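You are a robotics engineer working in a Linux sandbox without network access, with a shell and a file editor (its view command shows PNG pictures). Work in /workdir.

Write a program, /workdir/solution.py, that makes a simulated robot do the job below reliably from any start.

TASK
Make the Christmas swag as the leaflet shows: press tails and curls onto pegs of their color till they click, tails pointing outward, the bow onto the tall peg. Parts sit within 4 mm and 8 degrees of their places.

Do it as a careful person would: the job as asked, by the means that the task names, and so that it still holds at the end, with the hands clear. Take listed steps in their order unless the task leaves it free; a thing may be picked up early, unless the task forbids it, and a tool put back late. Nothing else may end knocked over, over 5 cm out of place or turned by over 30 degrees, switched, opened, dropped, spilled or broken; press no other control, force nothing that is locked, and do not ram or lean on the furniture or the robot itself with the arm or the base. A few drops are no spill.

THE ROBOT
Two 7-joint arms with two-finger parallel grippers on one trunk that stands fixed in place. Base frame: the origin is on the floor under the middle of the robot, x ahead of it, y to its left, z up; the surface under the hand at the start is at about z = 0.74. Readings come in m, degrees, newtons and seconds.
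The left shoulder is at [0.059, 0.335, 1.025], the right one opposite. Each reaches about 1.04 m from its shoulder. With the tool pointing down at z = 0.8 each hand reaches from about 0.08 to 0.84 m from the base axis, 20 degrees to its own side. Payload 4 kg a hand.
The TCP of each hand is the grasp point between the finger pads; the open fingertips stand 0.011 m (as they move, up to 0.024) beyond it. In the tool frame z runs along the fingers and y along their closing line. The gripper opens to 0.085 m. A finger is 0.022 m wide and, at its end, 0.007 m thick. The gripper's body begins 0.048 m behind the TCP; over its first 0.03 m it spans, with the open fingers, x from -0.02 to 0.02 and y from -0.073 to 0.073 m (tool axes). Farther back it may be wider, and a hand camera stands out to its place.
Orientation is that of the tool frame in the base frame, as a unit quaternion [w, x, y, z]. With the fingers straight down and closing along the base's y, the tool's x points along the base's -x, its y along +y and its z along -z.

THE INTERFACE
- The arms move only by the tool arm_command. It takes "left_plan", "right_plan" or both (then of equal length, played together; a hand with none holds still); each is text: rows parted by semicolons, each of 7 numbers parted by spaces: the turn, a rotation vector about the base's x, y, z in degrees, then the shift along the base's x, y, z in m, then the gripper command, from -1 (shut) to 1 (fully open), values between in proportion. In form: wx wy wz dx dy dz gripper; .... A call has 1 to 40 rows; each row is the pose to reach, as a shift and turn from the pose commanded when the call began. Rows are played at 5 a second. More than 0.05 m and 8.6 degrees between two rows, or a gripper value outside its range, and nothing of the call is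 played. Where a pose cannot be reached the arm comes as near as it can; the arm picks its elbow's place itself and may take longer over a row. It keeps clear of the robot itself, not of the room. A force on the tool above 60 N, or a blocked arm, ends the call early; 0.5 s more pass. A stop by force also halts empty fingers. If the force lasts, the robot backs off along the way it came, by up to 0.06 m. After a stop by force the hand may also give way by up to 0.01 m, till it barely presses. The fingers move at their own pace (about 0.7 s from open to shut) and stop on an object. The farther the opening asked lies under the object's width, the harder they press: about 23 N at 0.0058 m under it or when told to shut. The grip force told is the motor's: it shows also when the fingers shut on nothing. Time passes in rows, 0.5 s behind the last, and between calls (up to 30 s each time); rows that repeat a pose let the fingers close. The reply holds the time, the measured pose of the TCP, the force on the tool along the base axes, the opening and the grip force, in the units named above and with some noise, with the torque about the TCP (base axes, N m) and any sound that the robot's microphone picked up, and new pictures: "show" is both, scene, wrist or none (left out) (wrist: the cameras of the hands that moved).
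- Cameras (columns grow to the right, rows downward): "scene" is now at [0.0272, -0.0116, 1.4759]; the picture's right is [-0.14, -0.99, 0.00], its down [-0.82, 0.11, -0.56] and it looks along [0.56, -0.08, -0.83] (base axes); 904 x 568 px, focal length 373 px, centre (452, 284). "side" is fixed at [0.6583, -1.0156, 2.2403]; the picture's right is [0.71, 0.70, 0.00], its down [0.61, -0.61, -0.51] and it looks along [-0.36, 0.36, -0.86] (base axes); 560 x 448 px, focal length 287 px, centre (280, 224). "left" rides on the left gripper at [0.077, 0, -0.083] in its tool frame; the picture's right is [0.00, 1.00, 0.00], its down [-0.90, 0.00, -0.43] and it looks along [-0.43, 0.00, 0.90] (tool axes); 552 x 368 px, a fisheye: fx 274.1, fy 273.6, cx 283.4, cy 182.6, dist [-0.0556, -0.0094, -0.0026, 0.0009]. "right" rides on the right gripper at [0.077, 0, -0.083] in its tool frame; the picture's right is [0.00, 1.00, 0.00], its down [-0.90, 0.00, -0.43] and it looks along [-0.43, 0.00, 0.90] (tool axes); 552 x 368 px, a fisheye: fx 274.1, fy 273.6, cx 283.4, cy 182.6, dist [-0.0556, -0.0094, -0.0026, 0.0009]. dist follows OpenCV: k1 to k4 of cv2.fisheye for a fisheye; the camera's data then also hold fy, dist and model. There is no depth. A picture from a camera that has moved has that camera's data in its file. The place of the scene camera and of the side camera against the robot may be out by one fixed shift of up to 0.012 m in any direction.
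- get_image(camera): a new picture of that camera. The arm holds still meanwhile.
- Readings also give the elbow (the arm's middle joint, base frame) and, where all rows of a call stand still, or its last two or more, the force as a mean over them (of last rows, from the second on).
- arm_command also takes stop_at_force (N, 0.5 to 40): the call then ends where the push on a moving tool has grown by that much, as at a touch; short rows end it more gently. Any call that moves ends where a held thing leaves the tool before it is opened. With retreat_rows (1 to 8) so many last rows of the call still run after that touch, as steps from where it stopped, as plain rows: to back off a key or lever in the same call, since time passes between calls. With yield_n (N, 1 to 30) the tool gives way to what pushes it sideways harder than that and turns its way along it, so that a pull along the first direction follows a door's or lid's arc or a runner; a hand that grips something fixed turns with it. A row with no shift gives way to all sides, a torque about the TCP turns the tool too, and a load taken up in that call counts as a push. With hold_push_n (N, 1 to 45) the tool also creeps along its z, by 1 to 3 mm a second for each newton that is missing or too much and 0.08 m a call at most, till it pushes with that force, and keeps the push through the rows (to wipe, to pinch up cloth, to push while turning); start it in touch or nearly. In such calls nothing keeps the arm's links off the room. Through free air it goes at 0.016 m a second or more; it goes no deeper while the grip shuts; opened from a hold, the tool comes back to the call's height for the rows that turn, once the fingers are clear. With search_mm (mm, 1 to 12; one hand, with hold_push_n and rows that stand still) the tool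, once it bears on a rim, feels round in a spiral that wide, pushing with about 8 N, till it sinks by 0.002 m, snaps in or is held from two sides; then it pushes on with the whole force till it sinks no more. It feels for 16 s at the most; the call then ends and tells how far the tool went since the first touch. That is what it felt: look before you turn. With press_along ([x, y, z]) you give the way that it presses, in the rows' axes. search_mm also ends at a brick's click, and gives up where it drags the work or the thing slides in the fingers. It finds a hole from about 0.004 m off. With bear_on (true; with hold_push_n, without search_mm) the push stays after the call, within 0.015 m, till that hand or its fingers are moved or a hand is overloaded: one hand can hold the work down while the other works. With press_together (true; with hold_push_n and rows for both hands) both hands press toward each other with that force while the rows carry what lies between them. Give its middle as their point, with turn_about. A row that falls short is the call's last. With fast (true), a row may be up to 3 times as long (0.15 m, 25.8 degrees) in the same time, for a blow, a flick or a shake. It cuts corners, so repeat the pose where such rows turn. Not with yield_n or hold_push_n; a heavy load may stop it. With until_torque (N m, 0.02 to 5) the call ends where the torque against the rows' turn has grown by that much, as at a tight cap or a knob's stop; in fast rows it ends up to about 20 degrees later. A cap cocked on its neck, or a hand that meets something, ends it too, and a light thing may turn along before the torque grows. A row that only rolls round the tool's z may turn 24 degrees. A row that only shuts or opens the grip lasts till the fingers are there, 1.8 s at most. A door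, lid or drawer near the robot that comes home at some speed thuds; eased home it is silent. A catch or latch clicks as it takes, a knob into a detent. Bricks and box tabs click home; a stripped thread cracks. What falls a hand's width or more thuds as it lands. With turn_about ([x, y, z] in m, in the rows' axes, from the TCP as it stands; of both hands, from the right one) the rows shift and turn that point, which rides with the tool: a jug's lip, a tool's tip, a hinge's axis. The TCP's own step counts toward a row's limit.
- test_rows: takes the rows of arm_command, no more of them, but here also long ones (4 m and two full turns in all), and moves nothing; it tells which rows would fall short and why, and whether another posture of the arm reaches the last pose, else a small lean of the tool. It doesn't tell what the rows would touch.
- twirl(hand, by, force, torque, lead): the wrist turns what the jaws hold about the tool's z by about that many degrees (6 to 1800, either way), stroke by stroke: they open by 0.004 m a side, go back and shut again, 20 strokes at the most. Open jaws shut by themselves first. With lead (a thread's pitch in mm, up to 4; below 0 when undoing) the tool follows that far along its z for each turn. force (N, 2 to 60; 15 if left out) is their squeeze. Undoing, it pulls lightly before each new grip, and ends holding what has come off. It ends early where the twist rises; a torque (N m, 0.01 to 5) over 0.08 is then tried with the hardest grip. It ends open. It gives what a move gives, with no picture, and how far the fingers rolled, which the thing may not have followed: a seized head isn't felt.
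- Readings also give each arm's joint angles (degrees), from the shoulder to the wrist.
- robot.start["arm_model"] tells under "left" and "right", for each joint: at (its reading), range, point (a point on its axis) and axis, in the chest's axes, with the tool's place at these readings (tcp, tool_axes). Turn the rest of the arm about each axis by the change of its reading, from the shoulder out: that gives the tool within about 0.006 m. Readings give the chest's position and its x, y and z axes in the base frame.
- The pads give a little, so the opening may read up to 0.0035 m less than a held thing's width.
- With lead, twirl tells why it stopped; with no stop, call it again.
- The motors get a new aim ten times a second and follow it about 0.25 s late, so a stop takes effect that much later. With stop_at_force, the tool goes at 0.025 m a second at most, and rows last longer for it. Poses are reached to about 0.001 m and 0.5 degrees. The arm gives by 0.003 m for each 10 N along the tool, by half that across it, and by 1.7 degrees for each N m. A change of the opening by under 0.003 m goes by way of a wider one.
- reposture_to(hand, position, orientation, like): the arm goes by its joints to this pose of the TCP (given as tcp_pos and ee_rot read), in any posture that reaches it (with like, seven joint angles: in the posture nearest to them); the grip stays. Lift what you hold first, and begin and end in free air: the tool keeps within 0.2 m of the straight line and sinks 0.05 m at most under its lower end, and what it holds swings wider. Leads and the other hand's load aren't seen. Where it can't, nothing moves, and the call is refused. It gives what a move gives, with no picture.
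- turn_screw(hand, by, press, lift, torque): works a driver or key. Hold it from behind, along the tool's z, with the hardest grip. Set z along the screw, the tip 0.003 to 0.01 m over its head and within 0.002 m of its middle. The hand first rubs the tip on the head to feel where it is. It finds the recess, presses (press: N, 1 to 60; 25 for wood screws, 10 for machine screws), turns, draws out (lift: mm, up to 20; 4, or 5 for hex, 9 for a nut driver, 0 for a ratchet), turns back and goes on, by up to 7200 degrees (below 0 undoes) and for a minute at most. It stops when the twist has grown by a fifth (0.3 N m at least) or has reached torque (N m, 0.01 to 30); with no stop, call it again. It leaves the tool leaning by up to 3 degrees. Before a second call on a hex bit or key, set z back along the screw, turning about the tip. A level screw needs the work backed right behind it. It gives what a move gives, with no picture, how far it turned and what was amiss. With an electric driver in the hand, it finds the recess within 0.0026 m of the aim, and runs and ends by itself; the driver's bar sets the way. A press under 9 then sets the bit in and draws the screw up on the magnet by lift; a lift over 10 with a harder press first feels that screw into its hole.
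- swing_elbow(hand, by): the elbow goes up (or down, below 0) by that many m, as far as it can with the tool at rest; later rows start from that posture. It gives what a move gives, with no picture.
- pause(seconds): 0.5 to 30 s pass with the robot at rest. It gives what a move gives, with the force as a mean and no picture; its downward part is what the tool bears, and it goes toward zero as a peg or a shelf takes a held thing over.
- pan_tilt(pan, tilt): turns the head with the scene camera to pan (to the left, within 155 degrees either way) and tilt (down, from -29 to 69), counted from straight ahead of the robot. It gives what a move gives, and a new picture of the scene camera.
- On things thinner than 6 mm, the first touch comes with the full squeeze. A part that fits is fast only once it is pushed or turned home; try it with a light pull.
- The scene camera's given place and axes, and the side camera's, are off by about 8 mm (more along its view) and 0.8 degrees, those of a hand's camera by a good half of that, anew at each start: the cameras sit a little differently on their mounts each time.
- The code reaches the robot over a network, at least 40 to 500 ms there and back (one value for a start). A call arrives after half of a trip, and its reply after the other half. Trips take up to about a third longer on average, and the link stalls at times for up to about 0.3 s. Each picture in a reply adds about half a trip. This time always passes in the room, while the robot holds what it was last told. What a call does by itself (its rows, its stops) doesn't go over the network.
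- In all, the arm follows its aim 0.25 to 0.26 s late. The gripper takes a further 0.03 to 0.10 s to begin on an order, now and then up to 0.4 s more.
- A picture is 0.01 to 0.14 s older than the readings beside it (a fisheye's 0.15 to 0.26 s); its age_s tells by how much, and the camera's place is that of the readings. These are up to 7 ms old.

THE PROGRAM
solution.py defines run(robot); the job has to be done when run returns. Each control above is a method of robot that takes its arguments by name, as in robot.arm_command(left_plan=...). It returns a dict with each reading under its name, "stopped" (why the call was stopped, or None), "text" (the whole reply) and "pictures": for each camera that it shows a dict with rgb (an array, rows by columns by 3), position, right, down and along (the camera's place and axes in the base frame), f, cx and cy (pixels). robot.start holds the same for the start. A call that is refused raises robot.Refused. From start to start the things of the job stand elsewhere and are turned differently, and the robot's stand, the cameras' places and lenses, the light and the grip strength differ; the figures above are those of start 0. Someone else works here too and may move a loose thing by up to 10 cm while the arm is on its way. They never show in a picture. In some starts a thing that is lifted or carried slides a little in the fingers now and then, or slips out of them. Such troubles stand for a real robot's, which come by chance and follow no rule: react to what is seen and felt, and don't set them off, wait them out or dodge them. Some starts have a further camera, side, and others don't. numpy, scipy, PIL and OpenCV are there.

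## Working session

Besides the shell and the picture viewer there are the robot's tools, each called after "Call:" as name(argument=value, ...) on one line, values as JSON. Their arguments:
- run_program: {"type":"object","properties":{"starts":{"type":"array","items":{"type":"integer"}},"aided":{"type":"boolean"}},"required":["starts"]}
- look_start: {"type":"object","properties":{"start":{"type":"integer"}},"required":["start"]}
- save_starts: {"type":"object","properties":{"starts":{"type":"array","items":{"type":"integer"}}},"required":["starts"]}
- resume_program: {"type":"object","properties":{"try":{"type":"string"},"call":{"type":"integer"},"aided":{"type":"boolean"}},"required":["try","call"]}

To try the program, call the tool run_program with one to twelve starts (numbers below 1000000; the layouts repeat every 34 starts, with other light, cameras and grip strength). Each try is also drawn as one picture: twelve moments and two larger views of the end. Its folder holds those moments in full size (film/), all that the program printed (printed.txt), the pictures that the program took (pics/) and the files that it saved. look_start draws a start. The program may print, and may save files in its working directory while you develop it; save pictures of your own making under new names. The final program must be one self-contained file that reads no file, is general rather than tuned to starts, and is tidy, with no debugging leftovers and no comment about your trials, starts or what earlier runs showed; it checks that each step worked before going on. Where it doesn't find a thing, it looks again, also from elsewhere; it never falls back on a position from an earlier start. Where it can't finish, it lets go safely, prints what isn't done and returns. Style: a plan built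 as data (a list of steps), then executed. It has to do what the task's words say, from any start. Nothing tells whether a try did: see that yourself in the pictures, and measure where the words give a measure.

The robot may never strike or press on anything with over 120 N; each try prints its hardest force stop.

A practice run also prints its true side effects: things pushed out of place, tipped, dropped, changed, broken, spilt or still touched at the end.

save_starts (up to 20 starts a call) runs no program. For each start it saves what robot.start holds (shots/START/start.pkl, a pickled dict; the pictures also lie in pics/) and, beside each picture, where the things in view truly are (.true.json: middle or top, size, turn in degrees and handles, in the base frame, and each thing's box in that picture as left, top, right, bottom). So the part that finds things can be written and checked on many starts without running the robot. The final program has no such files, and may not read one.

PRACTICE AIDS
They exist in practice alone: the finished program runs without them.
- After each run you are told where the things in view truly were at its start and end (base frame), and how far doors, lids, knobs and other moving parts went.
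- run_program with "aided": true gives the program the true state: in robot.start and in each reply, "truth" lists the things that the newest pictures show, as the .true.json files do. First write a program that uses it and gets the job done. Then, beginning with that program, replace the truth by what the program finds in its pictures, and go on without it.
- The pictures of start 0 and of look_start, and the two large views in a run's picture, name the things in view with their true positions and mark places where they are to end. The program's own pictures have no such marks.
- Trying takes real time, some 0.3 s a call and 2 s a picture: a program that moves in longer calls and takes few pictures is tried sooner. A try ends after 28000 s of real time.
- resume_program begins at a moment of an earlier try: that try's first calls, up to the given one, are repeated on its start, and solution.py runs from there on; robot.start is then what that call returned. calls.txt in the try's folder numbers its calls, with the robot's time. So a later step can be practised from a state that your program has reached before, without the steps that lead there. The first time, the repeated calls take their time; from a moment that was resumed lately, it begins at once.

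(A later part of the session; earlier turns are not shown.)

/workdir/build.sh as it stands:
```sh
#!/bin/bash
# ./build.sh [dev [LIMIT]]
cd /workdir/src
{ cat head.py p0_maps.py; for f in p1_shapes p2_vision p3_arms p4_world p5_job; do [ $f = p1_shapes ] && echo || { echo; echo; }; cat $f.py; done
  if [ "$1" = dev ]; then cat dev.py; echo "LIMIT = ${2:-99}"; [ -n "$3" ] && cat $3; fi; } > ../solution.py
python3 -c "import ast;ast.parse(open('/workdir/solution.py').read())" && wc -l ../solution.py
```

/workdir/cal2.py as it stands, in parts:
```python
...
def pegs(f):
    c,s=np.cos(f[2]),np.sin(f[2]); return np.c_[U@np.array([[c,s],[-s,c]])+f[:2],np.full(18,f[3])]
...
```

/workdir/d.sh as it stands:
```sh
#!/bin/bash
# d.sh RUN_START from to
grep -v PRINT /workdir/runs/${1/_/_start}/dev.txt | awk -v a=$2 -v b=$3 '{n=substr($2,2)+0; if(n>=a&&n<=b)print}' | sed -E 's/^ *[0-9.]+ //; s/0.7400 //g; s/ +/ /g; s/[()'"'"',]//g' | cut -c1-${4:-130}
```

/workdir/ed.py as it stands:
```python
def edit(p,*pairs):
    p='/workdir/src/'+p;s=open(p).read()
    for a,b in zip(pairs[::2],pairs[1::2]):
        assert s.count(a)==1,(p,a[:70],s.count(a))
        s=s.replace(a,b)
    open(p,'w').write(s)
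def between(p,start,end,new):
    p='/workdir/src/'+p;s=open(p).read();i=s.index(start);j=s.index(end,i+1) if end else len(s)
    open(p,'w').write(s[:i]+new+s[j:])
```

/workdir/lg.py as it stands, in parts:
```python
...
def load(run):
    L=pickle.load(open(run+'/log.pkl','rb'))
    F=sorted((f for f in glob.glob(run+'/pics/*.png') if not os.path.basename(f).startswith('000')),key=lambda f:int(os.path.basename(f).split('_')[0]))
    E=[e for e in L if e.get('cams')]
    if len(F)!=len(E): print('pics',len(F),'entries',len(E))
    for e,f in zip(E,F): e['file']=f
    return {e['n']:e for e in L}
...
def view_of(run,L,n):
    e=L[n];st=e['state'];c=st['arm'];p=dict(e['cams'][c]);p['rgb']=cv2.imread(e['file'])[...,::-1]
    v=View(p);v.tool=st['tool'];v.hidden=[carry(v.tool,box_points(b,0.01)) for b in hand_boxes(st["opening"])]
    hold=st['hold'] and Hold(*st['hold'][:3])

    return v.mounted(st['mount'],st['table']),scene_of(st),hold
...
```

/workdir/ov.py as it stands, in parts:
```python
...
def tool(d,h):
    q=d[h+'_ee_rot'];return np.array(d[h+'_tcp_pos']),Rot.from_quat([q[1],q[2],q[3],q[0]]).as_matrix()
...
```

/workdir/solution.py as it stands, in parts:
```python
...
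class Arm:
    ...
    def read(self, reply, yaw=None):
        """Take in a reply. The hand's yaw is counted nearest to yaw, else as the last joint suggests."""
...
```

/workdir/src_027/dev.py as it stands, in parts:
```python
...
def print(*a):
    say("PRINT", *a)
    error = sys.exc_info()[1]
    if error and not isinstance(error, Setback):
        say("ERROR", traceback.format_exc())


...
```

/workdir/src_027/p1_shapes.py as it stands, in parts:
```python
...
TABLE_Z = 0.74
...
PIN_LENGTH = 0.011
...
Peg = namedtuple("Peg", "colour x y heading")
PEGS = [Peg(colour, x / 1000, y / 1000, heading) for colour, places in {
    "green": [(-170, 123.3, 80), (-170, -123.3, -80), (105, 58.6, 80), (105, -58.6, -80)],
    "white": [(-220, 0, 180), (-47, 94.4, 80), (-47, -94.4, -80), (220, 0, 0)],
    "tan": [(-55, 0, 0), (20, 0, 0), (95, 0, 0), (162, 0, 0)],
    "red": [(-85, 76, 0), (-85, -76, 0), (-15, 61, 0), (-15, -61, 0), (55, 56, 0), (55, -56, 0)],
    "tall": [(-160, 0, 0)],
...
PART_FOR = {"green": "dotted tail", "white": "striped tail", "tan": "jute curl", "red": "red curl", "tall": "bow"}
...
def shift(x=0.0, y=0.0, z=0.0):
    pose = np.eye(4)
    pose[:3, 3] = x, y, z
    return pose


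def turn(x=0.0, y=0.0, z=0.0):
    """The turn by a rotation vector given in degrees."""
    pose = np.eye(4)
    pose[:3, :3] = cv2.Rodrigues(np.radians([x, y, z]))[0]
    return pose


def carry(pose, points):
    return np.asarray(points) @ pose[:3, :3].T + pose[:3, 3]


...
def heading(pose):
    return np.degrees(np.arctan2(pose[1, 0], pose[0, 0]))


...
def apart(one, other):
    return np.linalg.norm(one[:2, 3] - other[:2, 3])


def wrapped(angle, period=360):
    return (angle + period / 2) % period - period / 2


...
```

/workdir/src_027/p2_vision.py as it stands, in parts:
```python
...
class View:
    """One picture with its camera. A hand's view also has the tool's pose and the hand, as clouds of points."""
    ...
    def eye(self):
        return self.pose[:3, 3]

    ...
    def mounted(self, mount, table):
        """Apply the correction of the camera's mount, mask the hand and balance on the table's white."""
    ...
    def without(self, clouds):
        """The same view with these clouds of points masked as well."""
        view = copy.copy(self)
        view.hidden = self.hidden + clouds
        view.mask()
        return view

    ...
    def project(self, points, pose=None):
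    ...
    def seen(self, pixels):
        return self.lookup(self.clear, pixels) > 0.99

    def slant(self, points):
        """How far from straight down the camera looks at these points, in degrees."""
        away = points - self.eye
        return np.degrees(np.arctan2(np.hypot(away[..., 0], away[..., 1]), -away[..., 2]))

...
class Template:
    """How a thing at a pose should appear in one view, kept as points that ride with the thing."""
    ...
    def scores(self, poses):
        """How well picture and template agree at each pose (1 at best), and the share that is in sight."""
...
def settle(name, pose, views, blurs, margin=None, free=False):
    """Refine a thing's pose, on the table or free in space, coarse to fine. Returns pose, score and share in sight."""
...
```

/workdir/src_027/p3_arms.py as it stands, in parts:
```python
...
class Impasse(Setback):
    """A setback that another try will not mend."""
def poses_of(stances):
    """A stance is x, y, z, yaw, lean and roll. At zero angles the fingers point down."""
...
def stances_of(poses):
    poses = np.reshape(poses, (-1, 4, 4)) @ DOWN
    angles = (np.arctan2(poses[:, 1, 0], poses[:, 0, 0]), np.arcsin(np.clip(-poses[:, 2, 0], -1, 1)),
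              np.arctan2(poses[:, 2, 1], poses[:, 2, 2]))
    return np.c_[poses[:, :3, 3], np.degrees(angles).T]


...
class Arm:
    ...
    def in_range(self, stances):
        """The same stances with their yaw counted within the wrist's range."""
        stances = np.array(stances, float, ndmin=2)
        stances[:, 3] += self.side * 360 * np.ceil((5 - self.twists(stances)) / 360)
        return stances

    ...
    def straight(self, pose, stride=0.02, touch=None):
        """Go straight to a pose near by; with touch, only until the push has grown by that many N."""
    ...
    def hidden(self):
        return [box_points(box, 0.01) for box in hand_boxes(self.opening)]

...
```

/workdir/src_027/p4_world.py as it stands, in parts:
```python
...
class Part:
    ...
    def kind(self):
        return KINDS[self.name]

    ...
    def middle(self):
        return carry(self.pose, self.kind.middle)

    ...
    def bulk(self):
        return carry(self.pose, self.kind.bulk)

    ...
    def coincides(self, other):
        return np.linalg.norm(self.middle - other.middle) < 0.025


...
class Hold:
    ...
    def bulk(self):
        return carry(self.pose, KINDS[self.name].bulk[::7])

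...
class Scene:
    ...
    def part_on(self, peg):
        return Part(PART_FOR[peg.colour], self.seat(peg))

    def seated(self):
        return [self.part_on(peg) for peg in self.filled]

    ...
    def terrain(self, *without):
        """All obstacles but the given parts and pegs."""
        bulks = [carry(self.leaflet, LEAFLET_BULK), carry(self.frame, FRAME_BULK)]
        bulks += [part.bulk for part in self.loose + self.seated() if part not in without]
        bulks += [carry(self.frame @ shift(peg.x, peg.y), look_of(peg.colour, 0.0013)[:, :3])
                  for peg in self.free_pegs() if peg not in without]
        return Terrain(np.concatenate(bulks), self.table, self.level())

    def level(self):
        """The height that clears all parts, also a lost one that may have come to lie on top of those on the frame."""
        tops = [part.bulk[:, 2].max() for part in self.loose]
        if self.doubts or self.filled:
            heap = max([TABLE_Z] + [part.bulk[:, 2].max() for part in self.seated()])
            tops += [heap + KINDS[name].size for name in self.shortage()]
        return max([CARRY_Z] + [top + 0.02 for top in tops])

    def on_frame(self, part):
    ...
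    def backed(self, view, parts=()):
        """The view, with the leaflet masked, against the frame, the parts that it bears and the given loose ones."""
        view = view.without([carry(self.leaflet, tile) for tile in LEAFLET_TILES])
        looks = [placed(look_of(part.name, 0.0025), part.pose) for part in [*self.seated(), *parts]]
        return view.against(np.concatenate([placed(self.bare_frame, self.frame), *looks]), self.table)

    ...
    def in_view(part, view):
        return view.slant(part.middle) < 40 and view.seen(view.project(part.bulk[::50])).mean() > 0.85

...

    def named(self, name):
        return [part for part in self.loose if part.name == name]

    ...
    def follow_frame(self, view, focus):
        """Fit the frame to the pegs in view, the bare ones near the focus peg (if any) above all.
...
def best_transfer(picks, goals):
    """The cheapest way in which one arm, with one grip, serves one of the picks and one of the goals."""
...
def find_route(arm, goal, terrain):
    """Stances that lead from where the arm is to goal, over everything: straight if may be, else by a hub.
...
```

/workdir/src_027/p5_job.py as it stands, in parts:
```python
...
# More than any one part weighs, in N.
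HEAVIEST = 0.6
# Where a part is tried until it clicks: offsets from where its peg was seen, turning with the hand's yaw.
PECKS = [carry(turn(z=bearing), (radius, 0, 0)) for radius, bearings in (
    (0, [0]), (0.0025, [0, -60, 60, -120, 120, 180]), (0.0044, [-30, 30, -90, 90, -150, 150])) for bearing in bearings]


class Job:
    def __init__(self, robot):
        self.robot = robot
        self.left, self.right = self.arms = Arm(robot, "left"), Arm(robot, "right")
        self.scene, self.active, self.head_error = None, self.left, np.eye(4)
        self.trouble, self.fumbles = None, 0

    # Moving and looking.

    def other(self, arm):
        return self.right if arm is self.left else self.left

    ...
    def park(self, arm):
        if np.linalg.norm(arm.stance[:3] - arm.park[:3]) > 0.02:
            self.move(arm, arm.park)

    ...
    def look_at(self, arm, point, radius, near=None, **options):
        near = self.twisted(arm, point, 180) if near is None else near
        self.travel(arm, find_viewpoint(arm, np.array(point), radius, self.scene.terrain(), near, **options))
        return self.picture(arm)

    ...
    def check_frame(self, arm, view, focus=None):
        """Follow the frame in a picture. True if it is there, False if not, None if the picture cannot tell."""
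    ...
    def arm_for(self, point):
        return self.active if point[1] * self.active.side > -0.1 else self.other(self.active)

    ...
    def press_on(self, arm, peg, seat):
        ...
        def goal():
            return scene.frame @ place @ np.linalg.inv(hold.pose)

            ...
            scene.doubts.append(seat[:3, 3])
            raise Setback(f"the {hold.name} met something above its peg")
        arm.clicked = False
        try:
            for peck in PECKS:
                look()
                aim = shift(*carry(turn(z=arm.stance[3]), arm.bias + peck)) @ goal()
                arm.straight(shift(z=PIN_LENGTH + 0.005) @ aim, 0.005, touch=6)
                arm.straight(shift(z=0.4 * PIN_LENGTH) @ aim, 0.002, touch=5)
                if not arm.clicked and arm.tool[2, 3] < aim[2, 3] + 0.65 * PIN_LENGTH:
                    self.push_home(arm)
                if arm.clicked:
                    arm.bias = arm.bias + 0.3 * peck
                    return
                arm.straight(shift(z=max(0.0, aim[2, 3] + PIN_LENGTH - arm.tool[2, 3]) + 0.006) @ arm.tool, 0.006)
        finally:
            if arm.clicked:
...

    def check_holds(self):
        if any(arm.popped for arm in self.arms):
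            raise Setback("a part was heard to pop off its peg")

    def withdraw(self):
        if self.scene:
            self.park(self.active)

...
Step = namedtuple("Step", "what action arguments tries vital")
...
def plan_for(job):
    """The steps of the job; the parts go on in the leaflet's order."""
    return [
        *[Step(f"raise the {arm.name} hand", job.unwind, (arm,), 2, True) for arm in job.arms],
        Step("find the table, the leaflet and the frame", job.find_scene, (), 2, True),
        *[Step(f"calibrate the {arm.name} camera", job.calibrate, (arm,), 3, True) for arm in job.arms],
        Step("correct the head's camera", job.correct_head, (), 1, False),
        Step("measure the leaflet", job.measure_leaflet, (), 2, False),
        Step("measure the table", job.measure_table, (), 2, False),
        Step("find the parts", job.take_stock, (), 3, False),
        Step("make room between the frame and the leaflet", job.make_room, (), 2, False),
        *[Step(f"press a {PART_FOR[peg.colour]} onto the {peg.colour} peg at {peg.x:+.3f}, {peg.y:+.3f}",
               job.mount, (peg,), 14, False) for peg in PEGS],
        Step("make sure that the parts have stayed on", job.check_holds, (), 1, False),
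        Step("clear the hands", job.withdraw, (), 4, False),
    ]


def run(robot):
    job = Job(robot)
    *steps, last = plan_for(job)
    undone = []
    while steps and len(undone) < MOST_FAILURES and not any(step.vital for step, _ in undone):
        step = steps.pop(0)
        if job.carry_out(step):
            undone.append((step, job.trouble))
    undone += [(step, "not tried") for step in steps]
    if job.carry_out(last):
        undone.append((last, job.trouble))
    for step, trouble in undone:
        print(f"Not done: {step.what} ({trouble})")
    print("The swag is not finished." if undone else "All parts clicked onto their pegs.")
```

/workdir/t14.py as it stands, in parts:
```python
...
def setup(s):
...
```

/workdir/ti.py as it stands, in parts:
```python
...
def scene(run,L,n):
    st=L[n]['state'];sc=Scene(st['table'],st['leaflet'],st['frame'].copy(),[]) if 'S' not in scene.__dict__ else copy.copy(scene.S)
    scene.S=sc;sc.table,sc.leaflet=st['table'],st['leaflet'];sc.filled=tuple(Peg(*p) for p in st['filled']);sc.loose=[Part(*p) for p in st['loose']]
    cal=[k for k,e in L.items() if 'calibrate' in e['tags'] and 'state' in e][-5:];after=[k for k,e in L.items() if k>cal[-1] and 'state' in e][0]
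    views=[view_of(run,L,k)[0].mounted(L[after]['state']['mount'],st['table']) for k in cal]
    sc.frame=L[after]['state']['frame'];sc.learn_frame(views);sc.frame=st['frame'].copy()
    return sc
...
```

```bash
cd /workdir && ./d.sh 027_122 200 300 110 | uniq -f 2 | head -30; echo; ./d.sh 027_122 350 445 110 | uniq -f 2| head -24; echo; ./d.sh 027_97 108 205 110 | uniq -f 2 | head -24; echo; ./d.sh 026_88 20 153 110 | uniq -f 2 | head -24
```

```text
#205 frame None 0.4772 -0.0109 y-93.0 t0 0.0006 -0.0007 0.0001 y0.6 t0
#267 SETBACK the dotted tail did not click
#274 set down dot0.3333 0.3359 0.7401 y-0.2 t0 s0.00
#276 stock 16 short {}
#278 choose l dot0.3339 0.3357 y0.5 t0 s0.94 c2.5 tw [180. 63.] ln -10.0 -10.0 
#286 held w0.0155 0.0017 0.0000 -0.0004 y-0.2 t0
#290 frame True 0.4769 -0.0107 y-93.1 t0 0.0017 0.0000 -0.0004 y-0.2 t0
#292 frame True 0.4775 -0.0105 y-93.1 t0 0.0017 0.0000 -0.0004 y-0.2 t0
#298 SNAP 4 touches 14
#298 STEP press a striped tail onto the white peg at -0.220 +0.000

#356 frame None 0.4765 -0.0115 y-93.0 t0 0.0011 0.0000 -0.0003 y1.0 t1
#418 SETBACK the striped tail did not click
#425 set down str0.7174 -0.5313 0.7393 y-44.7 t0 s0.00
#427 stock 15 short {}
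#429 choose r str0.7167 -0.5321 y-44.2 t0 s0.95 c1.0 tw [208. 144.] ln -0.0 -0.0 
#436 held w0.0159 0.0013 0.0000 0.0008 y0.6 t0
#440 frame True 0.4770 -0.0111 y-93.2 t0 0.0013 0.0000 0.0008 y0.6 t0
#442 frame True 0.4774 -0.0111 y-93.5 t0 0.0013 0.0000 0.0008 y0.6 t0

#108 SETBACK the dotted tail has been moved
#111 choose l dot0.7094 0.4711 y21.4 t0 s0.91 c0.1 tw [190. 194.] ln -0.0 -0.0 
#118 held w0.0159 0.0014 0.0000 0.0014 y-0.8 t0
#121 frame True 0.5110 -0.0798 y-89.5 t0 0.0014 0.0000 0.0014 y-0.8 t0
#123 frame True 0.5101 -0.0797 y-89.7 t0 0.0014 0.0000 0.0014 y-0.8 t0
#130 frame True 0.5104 -0.0807 y-89.8 t0 0.0026 0.0000 0.0023 y-0.0 t7
#134 frame None 0.5104 -0.0807 y-89.8 t0 0.0026 0.0000 0.0023 y-0.0 t7
#138 frame None 0.5104 -0.0807 y-89.8 t0 0.0033 0.0000 0.0022 y0.4 t10
#177 SETBACK the dotted tail did not click
#184 set down dot0.6727 0.3904 0.7406 y0.0 t0 s0.00
#187 stock 19 short {}
#189 choose l dot0.6730 0.3906 y1.0 t0 s0.92 c0.0 tw [176. 194.] ln -0.0 -0.0 
#196 held w0.0160 0.0004 0.0000 0.0011 y-1.0 t0
#199 frame True 0.5106 -0.0788 y-89.3 t0 0.0004 0.0000 0.0011 y-1.0 t0
#201 frame True 0.5095 -0.0791 y-89.5 t0 0.0004 0.0000 0.0011 y-1.0 t0

#20 weight 0.15
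#20 held w0.0341 -0.0006 0.0026 -0.0013 y-0.2 t0
#23 frame None 0.4756 -0.0117 y-93.1 t0 0.0011 0.0031 -0.0013 y0.9 t0
#27 frame True 0.4745 -0.0124 y-92.9 t0 0.0011 0.0031 -0.0013 y0.9 t0
#32 frame None 0.4745 -0.0124 y-92.9 t0 0.0011 0.0031 -0.0013 y0.9 t0
#39 frame None 0.4745 -0.0124 y-92.9 t0 0.0014 0.0028 -0.0013 y-2.3 t0
#122 SETBACK the dotted tail did not click
#129 set down dot0.8788 0.3645 0.7800 y-154.4 t55 s0.00
#132 stock 16 short {}
#134 choose l dot0.8869 0.3601 y-175.3 t0 s0.90 c11.7 tw [183. 253.] ln 30.0 30.0 
#141 held w0.0156 -0.0021 0.0000 0.0005 y-0.1 t0
#145 frame True 0.4745 -0.0123 y-93.0 t0 -0.0021 0.0000 0.0005 y-0.1 t0
#153 SNAP 4 touches 14
#153 STEP press a striped tail onto the white peg at -0.220 +0.000
#153 STOPPED
```

```bash
cd /workdir && python3 - <<'E'
import pickle
L={e['n']:e for e in pickle.load(open('runs/027_start92/log.pkl','rb'))}
e=L[353];print([l for l in e['text'].split('\n') if not l.startswith(('right','chest','head'))]);print(e['kw']['left_plan'])
print(L[352]['clock'],e['clock'])
for n in range(268,292):
    e=L[n]
    if e.get('stopped'): print(n,e['stopped'][:200],e['left_tcp_pos'],e['right_tcp_pos'])
E
grep -n "def choose" -A26 src/p5_job.py | tail -8; grep -n "def mount" -A26 src/p5_job.py
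```

```text
['clock: 681.3', 'left_tcp_pos: [0.4917, -0.0833, 0.8289]', 'left_ee_rot: [0.001, -0.703, 0.711, -0.001]', 'left_contact_force: [0.9, 0.0, 1.1]', 'left_ft_torque: [-0.03, 0.01, 0.04]', 'left_grip_width: 0.0507', 'left_gripper_force: 20.8', 'left_joint angles: [48.0, 50.3, 8.7, 69.6, -7.6, 60.5, 52.0]', 'left_elbow: [0.2808, 0.0906, 1.2915]', "left joints allow a turn about the tool's z of: [160.0, -260.0]", 'heard: snap', "stopped in row 6 (left hand): the force on the tool changed by as much as was asked; the commanded pose now lies on the row's line, as far along as the tool got"]
-0.04966 -0.05239 0.00198 -0.00002 -0.00005 -0.00184 -1.00000; -0.09931 -0.10479 0.00400 -0.00003 -0.00011 -0.00368 -1.00000; -0.14897 -0.15719 0.00606 -0.00005 -0.00016 -0.00552 -1.00000; -0.19862 -0.20959 0.00817 -0.00006 -0.00022 -0.00736 -1.00000; -0.24827 -0.26200 0.01033 -0.00008 -0.00027 -0.00920 -1.00000; -0.29791 -0.31440 0.01253 -0.00010 -0.00032 -0.01105 -1.00000
679.2 681.3
268 stopped in row 6 (right hand): the force on the tool changed by as much as was asked; the commanded pose now lies on the row's line, as far along as the tool got [0.7007, 0.3797, 1.3002] [0.4924, -0.2006, 0.7892]
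272 stopped in row 6 (right hand): the force on the tool changed by as much as was asked; the commanded pose now lies on the row's line, as far along as the tool got [0.7007, 0.3798, 1.3002] [0.4926, -0.1976, 0.7908]
276 stopped in row 6 (right hand): the force on the tool changed by as much as was asked; the commanded pose now lies on the row's line, as far along as the tool got [0.7007, 0.3798, 1.3002] [0.4949, -0.1981, 0.7912]
280 stopped in row 7 (right hand): the force on the tool changed by as much as was asked; the commanded pose now lies on the row's line, as far along as the tool got [0.7007, 0.3798, 1.3002] [0.4908, -0.1989, 0.7897]
284 stopped in row 6 (right hand): the force on the tool changed by as much as was asked; the commanded pose now lies on the row's line, as far along as the tool got [0.7007, 0.3798, 1.3002] [0.4946, -0.2004, 0.7907]
290 stopped in row 5 (right hand): the force on the tool changed by as much as was asked; the commanded pose now lies on the row's line, as far along as the tool got [0.7007, 0.3798, 1.3002] [0.49, -0.2007, 0.7808]
281-            best = min(best, upright(part, spots), key=cost_of)
282-        for rest in rests_of(kind, part.pose)[1:] if best.cost > 28 else ():
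283-            best = min(best, self.stopover(part, terrain, spots[:8], rest,
284-                                           lambda there: upright(there, [shift(*there.middle[:2], TABLE_Z)]).cost),
285-                       key=cost_of)
286-        return best, best is direct
287-
288-    def place_aside(self, arm, part, grip):
470:    def mount(self, peg):
471-        """Handle one part after another until one has clicked onto the peg."""
472-        scene = self.scene
473-        for _ in range(10):
474-            if peg in scene.filled:
475-                return
476-            part = self.examine(*self.next_part(peg))
477-            if scene.doubts:
478-                self.take_stock()
479-            if part not in (scene.blockers(peg) or scene.loose):
480-                continue
481-            transfer, direct = self.choose(part, peg) if self.fumbles < 2 else (NO_TRANSFER, False)
482-            if not transfer.arm:
483-                part, transfer = self.rescue(part)
484-            if direct:
485-                self.pick_up(part, transfer)
486-                self.press_on(transfer.arm, peg, transfer.goal)
487-            elif self.still_free(part, transfer):
488-                self.pick_up(part, transfer)
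489-                self.set_down(transfer.arm, transfer.goal)
490-        if peg not in scene.filled:
491-            raise Setback("no part comes to a place from which it can be mounted")
492-
493-    def regroup(self):
494-        """After a setback: get the hand out from between the parts, and put down what it holds."""
495-        arm = self.active
496-        if arm.hold is None and arm.asked == 0:
```

```bash
cd /workdir && python3 - <<'E'
from ed import *
edit('p5_job.py','return best, best is direct','return best, best is direct and best.arm is not None',
'arm.straight(shift(z=0.4 * PIN_LENGTH) @ aim, 0.002, touch=5)','arm.straight(shift(z=0.4 * PIN_LENGTH) @ aim, 0.001, touch=5)')
E
sed -n 60,300p src/p2_vision.py; cat ti.py
```

```text
    def mounted(self, mount, table):
        """Apply the correction of the camera's mount, mask the hand and balance on the table's white."""
        self.pose = self.given @ mount
        self.mask()
        top = grid(span(*table[:, 0], 0.006), span(*table[:, 1], 0.006), [TABLE_Z])
        pixels = self.project(top)
        colours = self.lookup(self.raw, pixels[self.seen(pixels)])
        if len(colours) < 100:
            colours = self.raw.reshape(-1, 3)
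        paleness = colours.min(1)
        self.rgb = self.raw / np.float32(np.median(colours[paleness >= np.percentile(paleness, 70)], 0) + 1)
        self.backdrop = np.ones_like(self.rgb)
        return self

    def raster(self, points, cell, corner, size):
        """For each cell of a raster over the picture, the foremost point near it and how many cells away that is."""
        cells = np.int32(np.round((self.project(points) - corner) / cell))
        order = np.argsort(-np.linalg.norm(points - self.eye, axis=1))
        order = order[((cells[order] >= 0) & (cells[order] < size)).all(1)]
        front = np.full(size, -1)
        front[tuple(cells[order].T)] = order
        gap, nearest = ndimage.distance_transform_edt(front < 0, return_indices=True)
        return front[tuple(nearest)], gap

    def against(self, look, table):
        """The same view, in which only that counts which is over the table and differs from the known look."""
        cell = max(1.0, 0.0035 * self.focal[0] / max(self.eye[2] - TABLE_Z - 0.05, 0.08))
        size = np.int32(np.divide(self.raw.shape[1::-1], cell)) + 2
        front, gap = self.raster(look[:, :3], cell, 0, size)
        rays = self.rays(cell * np.stack(np.indices(size), -1))
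        ground = self.eye[:2] + rays[..., :2] * (self.eye[2] - TABLE_Z) / np.maximum(-rays[..., 2:], 1e-3)
        known = np.dstack([np.where(ndimage.binary_closing(gap == 0)[..., None], look[front, 3:], 1.0),
                           ((ground > table[0] + 0.006) & (ground < table[1] - 0.006)).all(-1)])
        known = cv2.warpAffine(np.float32(known).swapaxes(0, 1), cell * np.eye(2, 3), self.raw.shape[1::-1])
        view = copy.copy(self)
        view.backdrop, view.blurred = np.where(known[..., 3:] > 0.99, known[..., :3], self.rgb), {}
        return view

    def without(self, clouds):
        """The same view with these clouds of points masked as well."""
        view = copy.copy(self)
        view.hidden = self.hidden + clouds
        view.mask()
        return view

    def bent(self, angle):
        k, square = self.lens, angle * angle
        return 1 + square * (k[0] + square * (k[1] + square * (k[2] + square * k[3])))

    def project(self, points, pose=None):
        pose = self.pose if pose is None else pose
        x, y, z = pose[:3, :3].T @ np.reshape(points, (-1, 3)).T - (pose[:3, 3] @ pose[:3, :3])[:, None]
        if self.lens is None:
            scale = 1 / np.maximum(z, 1e-3)
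        else:
            radius = np.sqrt(x * x + y * y) + 1e-9
            angle = np.minimum(np.arctan2(radius, z), 1.4)
            scale = angle * self.bent(angle) / radius
        pixels = [across * scale * focal + centre for across, focal, centre in zip((x, y), self.focal, self.centre)]
        return np.stack(pixels, -1).reshape(*np.shape(points)[:-1], 2)

    def rays(self, pixels):
        flat = (pixels - self.centre) / self.focal
        reach = np.hypot(flat[..., 0], flat[..., 1]) + 1e-9
        angle = np.arctan(reach)
        if self.lens is not None:
            for _ in range(8):
                angle = reach / self.bent(np.minimum(angle, 1.4))
        local = np.concatenate([flat * (np.sin(angle) / reach)[..., None], np.cos(angle)[..., None]], -1)
        return local @ self.pose[:3, :3].T

    @staticmethod
    def lookup(image, pixels):
        flat = np.float32(pixels).reshape(-1, 2)
        padded = np.resize(flat, (len(flat) // 512 + 1, 512, 2))
        values = cv2.remap(image, padded, None, cv2.INTER_LINEAR)
        return values.reshape(-1, *image.shape[2:])[:len(flat)].reshape(*pixels.shape[:-1], *image.shape[2:])

    def seen(self, pixels):
        return self.lookup(self.clear, pixels) > 0.99

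    def slant(self, points):
        """How far from straight down the camera looks at these points, in degrees."""
        away = points - self.eye
        return np.degrees(np.arctan2(np.hypot(away[..., 0], away[..., 1]), -away[..., 2]))

    def feature_image(self, blur):
        """The picture's features less the backdrop's, after a blur (in pixels) that takes nothing from the hand."""
        blur = max(0.5, round(blur * 2) / 2)
        if blur not in self.blurred:
            share = cv2.GaussianBlur(self.clear, (0, 0), blur)[..., None] + 1e-3
            shown, known = (features(cv2.GaussianBlur(image * self.clear[..., None], (0, 0), blur) / share)
                            for image in (self.rgb, self.backdrop))
            self.blurred[blur] = shown - known
        return self.blurred[blur]


# ---------------------------------------------------------------- matching looks to pictures

def standardised(samples):
    samples = samples - np.einsum("npc->nc", samples)[:, None] / samples.shape[1]
    return samples / (np.sqrt(np.einsum("npc,npc->n", samples, samples) / samples[0].size)[:, None, None] + 1e-6)


class Template:
    """How a thing at a pose should appear in one view, kept as points that ride with the thing."""

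    def __init__(self, name, pose, view, blur, margin=None):
        grain = 0.0007 if blur < 0.001 else 0.0013 if blur < 0.003 else 0.0025
        look = look_of(name, grain)
        points = carry(pose, look[:, :3])
        depth = np.linalg.norm(points - view.eye, axis=1)
        pixels_per_m = view.focal[0] / np.median(depth)
        cell = max(1.0, 1.4 * grain * pixels_per_m)
        self.view, self.blur = view, blur * pixels_per_m
        margin = (0.002 + 2 * blur if margin is None else margin) * pixels_per_m / cell
        pixels = view.project(points).clip(-100, np.add(view.raw.shape[1::-1], 100))
        corner = pixels.min(0) - (margin + 3) * cell
        size = np.int32((pixels.max(0) - corner) / cell + margin) + 4
        front, gap = view.raster(points, cell, corner, size)
        behind = view.lookup(view.backdrop, (corner + cell * np.stack(np.indices(size), -1))
                             .clip(0, np.subtract(view.raw.shape[1::-1], 1)))
        before = np.where(ndimage.binary_closing(gap == 0)[..., None], look[front, 3:], behind)
        shown, known = (features(cv2.GaussianBlur(np.float32(image), (0, 0), np.hypot(self.blur, 0.7) / cell))
                        for image in (before, behind))
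        kept = np.argwhere(gap <= margin)
        kept = kept[::1 + len(kept) // (3000 if blur < 0.0015 else 1000)]
        rays = view.rays(kept * cell + corner)
        self.points = carry(np.linalg.inv(pose), view.eye + rays * depth[front[tuple(kept.T)], None])
        self.expected = (shown - known)[tuple(kept.T)]

    def as_seen(self, pose):
        """Expect from now on just what the picture shows of the thing at this pose."""
        found, seen = self.observed(carry(pose, self.points))
        self.points, self.expected = self.points[seen], found[seen]
        return self

    def observed(self, points):
        pixels = self.view.project(points)
        return self.view.lookup(self.view.feature_image(self.blur), pixels), self.view.seen(pixels)

    def scores(self, poses):
        """How well picture and template agree at each pose (1 at best), and the share that is in sight."""
        found, seen = self.observed(carry_each(poses, self.points))
        weight = seen[..., None] / (seen.sum(1)[:, None, None] + 1e-6)
        found_mean, own_mean = (weight * found).sum(1), (weight * self.expected).sum(1)
        found, own = found - found_mean[:, None], self.expected - own_mean[:, None]
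        spread = (weight * (found ** 2 + own ** 2)).sum((1, 2)) + 0.5 * ((found_mean - own_mean) ** 2).sum(1)
        return 2 * (weight * found * own).sum((1, 2)) / (spread + 1e-6), seen.mean(1)

    def misfits(self, poses):
        """For each pose, the differences between picture and template where the first pose leaves it in sight."""
        used = self.observed(carry(poses[0], self.points))[1]
        if used.sum() < 30:
            return np.empty((len(poses), 0, 3))
        pixels = self.view.project(carry_each(poses, self.points[used]))
        found = self.view.lookup(self.view.feature_image(self.blur), pixels)
        return standardised(found) - standardised(self.expected[None, used])


def on_table(pose):
    """The ways in which a thing can move on the table: x and y in mm, the turn in degrees."""
    place = shift(*pose[:3, 3])
    return lambda v: shift(v[0] / 1000, v[1] / 1000) @ place @ turn(z=v[2]) @ np.linalg.inv(place) @ pose


def in_space(pose):
    """All the ways in which a thing can move: shifts in mm, and turns in degrees about a point inside it."""
    place = shift(*carry(pose, (0.01, 0, 0.035)))
    return lambda v: shift(*v[:3] / 1000) @ place @ turn(*v[3:]) @ np.linalg.inv(place) @ pose


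def in_fingers(pose):
    """The ways in which a thing can slide between the pads: along the tool's x and z in mm, tilt and turn."""
    return lambda v: shift(v[0] / 1000, 0, v[1] / 1000) @ turn(y=v[2]) @ pose @ turn(z=v[3])


def align(templates, moved, stiffness, rounds=8):
    """The values for which the pose moved(values) makes the templates fit their pictures best.

    The stiffness holds each value to zero where the pictures say little about it.
    """
    values, probes = np.zeros(len(stiffness)), 0.5 * np.eye(len(stiffness))
    for _ in range(rounds):
        poses = np.array([moved(trial) for trial in [values, *(values + probes), *(values - probes)]])
        error, *others = np.concatenate([template.misfits(poses) for template in templates], 1)
        weight = 1 / np.sqrt(1 + (error ** 2).sum(1, keepdims=True) / 2)
        slopes = (np.subtract(others[:len(values)], others[len(values):]) * weight).reshape(len(values), -1)
        step = -np.linalg.solve(slopes @ slopes.T + np.diag(stiffness),
                                slopes @ (error * weight).ravel() + stiffness * values)
        values = values + np.clip(1.3 * step, -5, 5)
        if abs(step).max() < 0.1:
            break
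    return values


def settle(name, pose, views, blurs, margin=None, free=False):
    """Refine a thing's pose, on the table or free in space, coarse to fine. Returns pose, score and share in sight."""
    for blur in blurs:
        templates = [Template(name, pose, view, blur, margin) for view in views]
        moved = in_space(pose) if free else on_table(pose)
        pose = moved(align(templates, moved, [0.05] * (6 if free else 3)))
    scores, shares = np.transpose([np.ravel(t.scores(pose[None])) for t in templates])
    return pose, scores @ shares / (shares.sum() + 1e-6), shares.max()


def locate_peg(view, name, expected):
    """Where this view shows the foot of a peg that is expected at about that pose, or None."""
    pose = expected
    for blur in (0.002, 0.0007):
        template = Template(name, pose, view, blur, margin=0.0)
        pose = shift(*align([template], lambda v: shift(*v / 1000) @ pose, [0.05] * 2) / 1000) @ pose
    return pose[:3, 3] if template.scores(pose[None])[0][0] > 0.5 and apart(pose, expected) < 0.012 else None


class Finder:
    """Searches a top view made from a picture for one look, at all places and headings."""

    def __init__(self, name, rest, cell=0.004, size=128, headings=range(0, 360, 10)):
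        self.name, self.rest, self.cell, self.size, self.headings = name, rest, cell, size, list(headings)
        look = placed(look_of(name, 0.0013), rest)
        look = look[np.argsort(look[:, 2])]
        above = np.ones((2 * size, 2 * size, 3), np.float32)
        above[tuple(np.int32(2 * look[:, :2] / cell + size + 0.5).T)] = look[:, 3:]
        own = features(cv2.GaussianBlur(above, (0, 0), 1.7))
        self.own = np.dstack([own, ndimage.binary_dilation(above.min(2) < 0.95, iterations=4)]).astype(np.float32)
        self.energy, self.height = self.turned(0)[..., 4].sum(), TABLE_Z + np.median(look[:, 2])

    def turned(self, angle):
        """The look from above, in layers: its three features, the area that it covers and its energy."""
        middle = self.size // 2
        warp = cv2.getRotationMatrix2D((self.size, self.size), angle, 0.5) - [[0, 0, middle], [0, 0, middle]]
        layers = cv2.warpAffine(self.own, warp, (self.size, self.size))
        return np.fft.ifftshift(np.dstack([layers, (layers[..., :3] ** 2).sum(-1)]), (0, 1))

    def candidates(self, view, middle, table, least):
        """The poses round middle at which the match over the table peaks above least, best first."""
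        offsets = (np.arange(self.size) - self.size // 2) * self.cell
        places = grid(middle[0] + offsets, middle[1] + offsets, [self.height]).reshape(self.size, self.size, 3)
        pixels = view.project(places)
# offline test of observe / oddities / identify on logged pictures
from lg import *
def scene(run,L,n):
    st=L[n]['state'];sc=Scene(st['table'],st['leaflet'],st['frame'].copy(),[]) if 'S' not in scene.__dict__ else copy.copy(scene.S)
    scene.S=sc;sc.table,sc.leaflet=st['table'],st['leaflet'];sc.filled=tuple(Peg(*p) for p in st['filled']);sc.loose=[Part(*p) for p in st['loose']]
    cal=[k for k,e in L.items() if 'calibrate' in e['tags'] and 'state' in e][-5:];after=[k for k,e in L.items() if k>cal[-1] and 'state' in e][0]
    views=[view_of(run,L,k)[0].mounted(L[after]['state']['mount'],st['table']) for k in cal]
    sc.frame=L[after]['state']['frame'];sc.learn_frame(views);sc.frame=st['frame'].copy()
    return sc
def txt(p): return '%s(%.3f %.3f %.3f t%.0f s%.2f)'%(p.name[:3],*p.middle,tilt(p.pose),p.score)
def overlay(v,parts):
    im=drawn(v)
    for p in parts:
        px=np.int32(v.project(carry(p.pose,look_of(p.name,0.0013)[:,:3]))).clip(0,(551,367));m=np.zeros(im.shape[:2],np.uint8);m[px[:,1],px[:,0]]=1
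        m=cv2.morphologyEx(m,cv2.MORPH_CLOSE,np.ones((3,3)));im[cv2.morphologyEx(m,cv2.MORPH_GRADIENT,np.ones((2,2)))>0]=(255,0,0)
    return im
if __name__=='__main__':
    ims=[];lab=[]
    for a in sys.argv[1:]:
        run,ns=a.split(':');run='runs/'+run.replace('_','_start');L=load(run);ns=[int(n) for n in ns.split(',')]
        sc=scene(run,L,ns[0]);views=[view_of(run,L,n)[0] for n in ns]
        for p in sc.loose: p.slant=90
        f,q,sh=settle(sc.filled,sc.frame,views,(0.008,0.004,0.002))
        if sh>0.3: sc.frame=f
        def enter(seen,apart,sc=sc):
            if len(apart)>4: print('     best',txt(seen))
            Scene.enter(sc,seen,apart)
        t0=time.time();before=list(sc.loose);sc.observe(views[0]);t1=time.time()
        print(a,'%.1fs'%(t1-t0),'new',*[txt(p) for p in sc.loose if p not in before],'gone',*[txt(p) for p in before if p not in sc.loose],'short',dict(sc.shortage()))
        odd=sc.oddities(views[0],0.08);print('  odd',[np.round(o[:2],3).tolist() for o in odd])
        if len(views)>1:
            sc.enter=enter
            for o in odd[:2]:
                sc.loose=[p for p in sc.loose if np.hypot(*(p.middle-o)[:2])>0.04]
                before=list(sc.loose);t0=time.time();sc.identify(list(sc.shortage()),o,views);print('  id %.0fs'%(time.time()-t0),*[txt(p) for p in sc.loose if p not in before])
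        sc.__dict__.pop('enter',0);print('  true',*['%s%s t%d'%(t['name'][:3],t['centre'],t['tilt']) for t in L[ns[0]]['truth'] if t.get('tilt',0)>3])
        for v in views[:2]: ims.append(overlay(v,sc.loose));lab.append(a)
        b=sc.backed(views[0],sc.loose);ims.append(np.uint8(np.clip(b.backdrop*200,0,255))[...,::-1].copy());lab.append('')
    mont(ims,3,0.8,labels=lab)
```

```bash
cd /workdir && cat > t45.py <<'E'
from ti import *
def fit_seated(self, peg, view):
    part = self.part_on(peg)
    others = [other for other in self.seated() if not other.coincides(part)]
    rest = copy.copy(self); rest.filled = tuple(p for p in self.filled if p != peg)
    view = rest.backed(view.without([other.bulk[::7] for other in others if other.middle[2] > part.middle[2] + 0.01]))
    turned = np.array([part.pose @ turn(z=angle) for angle in range(-30, 31, 3)])
    out=[]
    for t in part.kind.turns[:2]:
        base=part.pose@turn(z=t)
        best = turned[Template(part.name, base, view, 0.002).scores(turned@turn(z=t))[0].argmax()]@turn(z=t)
        pose, score, share = settle(part.name, best, [view], (0.002,0.0012))
        out.append((score,share,wrapped(heading(pose)-heading(base)),1000*apart(pose,base)))
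    return max(out)
for nm in sys.argv[1:]:
    run='runs/'+nm.replace('_','_start');L=load(run)
    ks=[k for k,e in L.items() if 'state' in e and len(e['state']['filled'])>=12]
    sc=scene(run,L,ks[-1]);V={}
    for peg in PEGS[:18]:
        best=None
        for k in ks[:150]:
            st=L[k]['state']
            if tuple(peg) not in st['filled']: continue
            if k not in V:
                v,_,h=view_of(run,L,k);V[k]=v.without([carry(v.tool,h.bulk)]) if h else v
            v=V[k];sc.frame=st['frame'];p=sc.part_on(peg)
            if sc.in_view(p,v) and (best is None or v.slant(p.middle)<best[0]): best=(v.slant(p.middle),k)
        if not best: continue
        k=best[1];st=L[k]['state'];sc.frame=st['frame'].copy();sc.filled=tuple(Peg(*p) for p in st['filled']);f=sc.follow_frame(V[k],None)
        t0=time.time();r=fit_seated(sc,peg,V[k]);print(nm,peg.colour,peg.x,peg.y,'#%d sl%.0f'%(k,best[0]),f,'score %.2f share %.2f yaw %.1f off %.1f'%r,'%.1fs'%(time.time()-t0))
E
python3 t45.py 022_15 027_92
```

```text
022_15 green -0.17 0.12329999999999999 #670 sl7 True score 0.94 share 1.00 yaw 0.6 off 1.0 0.1s
022_15 green -0.17 -0.12329999999999999 #655 sl4 True score 0.93 share 1.00 yaw 0.3 off 0.6 0.1s
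022_15 green 0.105 0.0586 #711 sl0 True score 0.92 share 1.00 yaw 0.7 off 1.1 0.1s
022_15 green 0.105 -0.0586 #866 sl13 True score 0.91 share 1.00 yaw 0.4 off 0.5 0.1s
022_15 white -0.22 0.0 #796 sl6 None score 0.85 share 1.00 yaw 0.1 off 3.2 0.1s
022_15 white -0.047 0.09440000000000001 #757 sl6 True score 0.94 share 1.00 yaw -0.2 off 0.9 0.1s
022_15 white -0.047 -0.09440000000000001 #768 sl11 True score 0.91 share 0.99 yaw -0.7 off 0.5 0.1s
022_15 white 0.22 0.0 #713 sl15 True score 0.90 share 0.94 yaw -0.2 off 0.2 0.1s
022_15 tan -0.055 0.0 #658 sl5 None score 0.84 share 1.00 yaw -0.6 off 0.7 0.1s
022_15 tan 0.02 0.0 #605 sl6 True score 0.83 share 1.00 yaw -0.2 off 0.8 0.1s
022_15 tan 0.095 0.0 #605 sl15 True score 0.83 share 1.00 yaw 1.1 off 0.9 0.1s
022_15 tan 0.162 0.0 #713 sl5 True score 0.84 share 1.00 yaw 0.4 off 1.0 0.1s
022_15 red -0.085 0.076 #754 sl1 True score 0.78 share 1.00 yaw -0.1 off 1.7 0.1s
022_15 red -0.085 -0.076 #548 sl1 None score 0.67 share 1.00 yaw -0.4 off 1.3 0.1s
022_15 red -0.015 0.061 #875 sl4 True score 0.74 share 1.00 yaw 1.6 off 1.3 0.1s
022_15 red -0.015 -0.061 #662 sl12 True score 0.76 share 1.00 yaw 0.5 off 2.1 0.1s
022_15 red 0.055 0.056 #605 sl10 True score 0.76 share 0.88 yaw 0.5 off 0.7 0.1s
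022_15 red 0.055 -0.056 #662 sl7 True score 0.79 share 1.00 yaw 0.1 off 0.3 0.1s
027_92 green -0.17 0.12329999999999999 #392 sl17 True score 0.92 share 0.99 yaw 0.8 off 0.3 0.1s
027_92 green -0.17 -0.12329999999999999 #560 sl37 None score 0.86 share 0.96 yaw 1.4 off 2.1 0.1s
027_92 green 0.105 0.0586 #494 sl3 True score 0.94 share 1.00 yaw 0.5 off 0.8 0.1s
027_92 green 0.105 -0.0586 #533 sl27 True score 0.86 share 0.77 yaw 1.2 off 0.2 0.1s
027_92 white -0.22 0.0 #414 sl37 True score 0.88 share 1.00 yaw 1.6 off 0.2 0.1s
027_92 white -0.047 0.09440000000000001 #435 sl1 True score 0.93 share 1.00 yaw 1.2 off 0.5 0.1s
027_92 white -0.047 -0.09440000000000001 #456 sl21 None score 0.89 share 0.94 yaw 1.7 off 1.4 0.1s
027_92 white 0.22 0.0 #449 sl29 None score 0.88 share 1.00 yaw 1.9 off 0.2 0.1s
027_92 tan -0.055 0.0 #414 sl10 True score 0.77 share 1.00 yaw 0.9 off 0.7 0.1s
027_92 tan 0.02 0.0 #533 sl13 True score 0.74 share 1.00 yaw -0.2 off 0.4 0.1s
027_92 tan 0.095 0.0 #533 sl8 True score 0.74 share 1.00 yaw -11.3 off 0.9 0.1s
027_92 tan 0.162 0.0 #533 sl24 True score 0.82 share 1.00 yaw 0.4 off 0.6 0.1s
027_92 red -0.085 0.076 #435 sl19 True score 0.75 share 1.00 yaw 1.4 off 1.4 0.1s
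027_92 red -0.085 -0.076 #456 sl3 None score 0.72 share 1.00 yaw 2.6 off 1.6 0.1s
027_92 red -0.015 0.061 #533 sl23 True score 0.85 share 1.00 yaw 3.9 off 0.5 0.1s
027_92 red -0.015 -0.061 #533 sl28 True score 0.85 share 0.92 yaw 0.1 off 1.5 0.1s
027_92 red 0.055 0.056 #533 sl11 True score 0.71 share 0.77 yaw 1.0 off 1.4 0.1s
```

```bash
cd /workdir && python3 - <<'E'
from ed import *
edit('p4_world.py','''        tops = [part.bulk[:, 2].max() for part in self.loose]
        if self.doubts or self.filled:
            heap = max([TABLE_Z] + [part.bulk[:, 2].max() for part in self.seated()])
''','''        heap = max([TABLE_Z] + [part.bulk[:, 2].max() for part in self.seated()])
        tops = [heap] + [part.bulk[:, 2].max() for part in self.loose]
        if self.doubts or self.filled:
''',
'''    def named(self, name):''','''    def skew_on(self, peg, view):
        """By how many degrees the part on a peg is turned from its seat; infinite if it is not seen there."""
        part, rest = self.part_on(peg), copy.copy(self)
        rest.filled = tuple(other for other in self.filled if other != peg)
        above = [other.bulk[::7] for other in rest.seated() if other.middle[2] > part.middle[2] + 0.01]
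        view, fits = rest.backed(view.without(above)), [(0.45, np.inf)]
        for seat in [part.pose @ turn(z=angle) for angle in part.kind.turns]:
            turned = np.array([seat @ turn(z=angle) for angle in range(-30, 31, 3)])
            rough = turned[Template(part.name, seat, view, 0.002).scores(turned)[0].argmax()]
            pose, score, _ = settle(part.name, rough, [view], (0.002, 0.0012))
            fits.append((score, abs(heading(np.linalg.inv(seat) @ pose))))
        return max(fits)[1]

    def named(self, name):''')
between('p5_job.py','    def check_holds','    def withdraw','''    def inspect(self):
        """Look over the swag for parts that have come off or sit askew."""
        scene, skews = self.scene, {}
        parts = {peg: scene.part_on(peg) for peg in reversed(scene.filled)}
        for target, point in [(peg, part.middle) for peg, part in parts.items()]:
            if target not in skews:
                arm = self.arm_for(point)
                view = self.look_at(arm, point, 0.1, height=0.3)
                self.check_frame(arm, view)
                for peg, part in parts.items():
                    if peg == target or peg not in skews and scene.in_view(part, view) and view.slant(part.middle) < 32:
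                        skews[peg] = scene.skew_on(peg, view)
        amiss = [f"the {parts[peg].name} on {peg_text(peg)} " + ("is not seen" if skew == np.inf else "sits askew")
                 for peg, skew in skews.items() if skew > MOST_SKEW]
        amiss += ["a part was heard to pop off its peg" for arm in self.arms if arm.popped]
        if amiss:
            raise Impasse("; ".join(amiss))
        print(f"{len(skews)} parts are seen on their pegs, within {max(skews.values(), default=0):.1f} degrees.")

''')
edit('p5_job.py','''        *[Step(f"press a {PART_FOR[peg.colour]} onto the {peg.colour} peg at {peg.x:+.3f}, {peg.y:+.3f}",
               job.mount, (peg,), 14, False) for peg in PEGS],
        Step("make sure that the parts have stayed on", job.check_holds, (), 1, False),
''','''        *[Step(f"press a {PART_FOR[peg.colour]} onto {peg_text(peg)}", job.mount, (peg,), 14, False) for peg in PEGS],
        Step("make sure that all parts sit as they should", job.inspect, (), 2, False),
''',
'''HEAVIEST = 0.6
''','''HEAVIEST = 0.6
# How far a part may be turned from its seat, in degrees.
MOST_SKEW = 8
''',
'''class Job:
''','''def peg_text(peg):
    return f"the {peg.colour} peg at {peg.x:+.3f}, {peg.y:+.3f}"


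class Job:
''',
'"All parts clicked onto their pegs."','"The swag is finished."')
E
awk 'length>120' src/p*.py; cat > t46.py <<'E'
# dry run of the inspection's looks on all layouts: viewpoints, routes and clearances
from t14 import *
for s in range(34):
    job,sc=setup(s);sc.loose=[];sc.filled=tuple(PEGS[:18]);sc.arms=job.arms
    seats=job.seats(PEGS[18]);t=best_transfer(seats,seats);sc.filled=tuple(PEGS)
    for a in job.arms: a.stance=a.park.copy();a.tool=poses_of(a.stance)[0];a.opening=a.asked=0.059
    arm=job.active=t.arm;arm.tool=shift(z=0.035)@t.goal@t.grip.pose;arm.stance=arm.in_range(stances_of(arm.tool))[0];arm.opening=arm.asked=0.03
    out=[]
    def move(arm,stance):
        T=sc.terrain();r=find_route(arm,stance,T)
        if r is None: out.append('NOROUTE')
        arm.stance=np.array(stance);arm.tool=poses_of(stance)[0]
    def picture(arm):
        v=View(job.robot.start['pictures'][arm.name]);v.given=arm.tool@arm.camera;v.tool=arm.tool;v.hidden=[carry(v.tool,p) for p in arm.hidden()];out.append(arm.name[0])
        return v.mounted(np.eye(4),sc.table)
    def skew(peg,v):
        p=sc.part_on(peg)
        if not sc.in_view(p,v): out.append('POOR(%s %.0f %.2f)'%(peg.colour,v.slant(p.middle),v.seen(v.project(p.bulk[::50])).mean()))
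        return 0
    job.move,job.picture,job.check_frame,sc.skew_on=move,picture,lambda *a:None,skew
    import io,contextlib
    with contextlib.redirect_stdout(io.StringIO()): job.inspect();job.withdraw()
    print(s,'%.3f'%sc.level(),''.join(out),end=' | ',flush=True)
E
python3 t46.py
```

```text
0 0.889 lrrrr | 1 0.889 lrrrl | 2 0.889 lllrlrr | 3 0.889 lllllll | 4 0.889 lllrr | 5 0.889 rrrrrr | 6 0.889 llrrl | 7 0.889 lllrlll | 8 0.889 lllll | 9 0.889 lllrll | 10 0.889 llllll | 11 0.889 lrrll | 12 0.889 lllllll | 13 0.889 llrll | 14 0.889 llllllll | 15 0.889 llllrlll | 16 0.889 lllllll | 17 0.889 lrrrrl | 18 0.889 lrrrr | 19 0.889 llrll | 20 0.889 llllrr | 21 0.889 llllllll | 22 0.889 lllllrr | 23 0.889 lllllll | 24 0.889 lllrll | 25 0.889 lrrrr | 26 0.889 llllll | 27 0.889 lllrr | 28 0.889 llrll | 29 0.889 lrrrr | 30 0.889 llrll | 31 0.889 lllrrl | 32 0.889 lllrll | 33 0.889 rrrl | 
```

```bash
cd /workdir && ./build.sh && cp -r src src_028 && awk 'length>120' solution.py | wc -l; grep -n "open(\|pickle\|truth\|dev\b\|start [0-9]" solution.py | head; python3 - <<'E'
import ast,re
s=open('/workdir/solution.py').read();t=ast.parse(s)
names=[n.name for n in ast.walk(t) if isinstance(n,(ast.FunctionDef,ast.ClassDef))]+[x.id for n in t.body if isinstance(n,ast.Assign) for x in ast.walk(n.targets[0]) if isinstance(x,ast.Name)]
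print('unused',[n for n in set(names) if len(re.findall(r'\b%s\b'%n,s))<2])
import importlib.util
sp=importlib.util.spec_from_file_location('sol','/workdir/solution.py');m=importlib.util.module_from_spec(sp);import sys;sys.modules['sol']=m;sp.loader.exec_module(m);print('imports ok')
E
```

```text
2291 ../solution.py
0
unused []
imports ok
```

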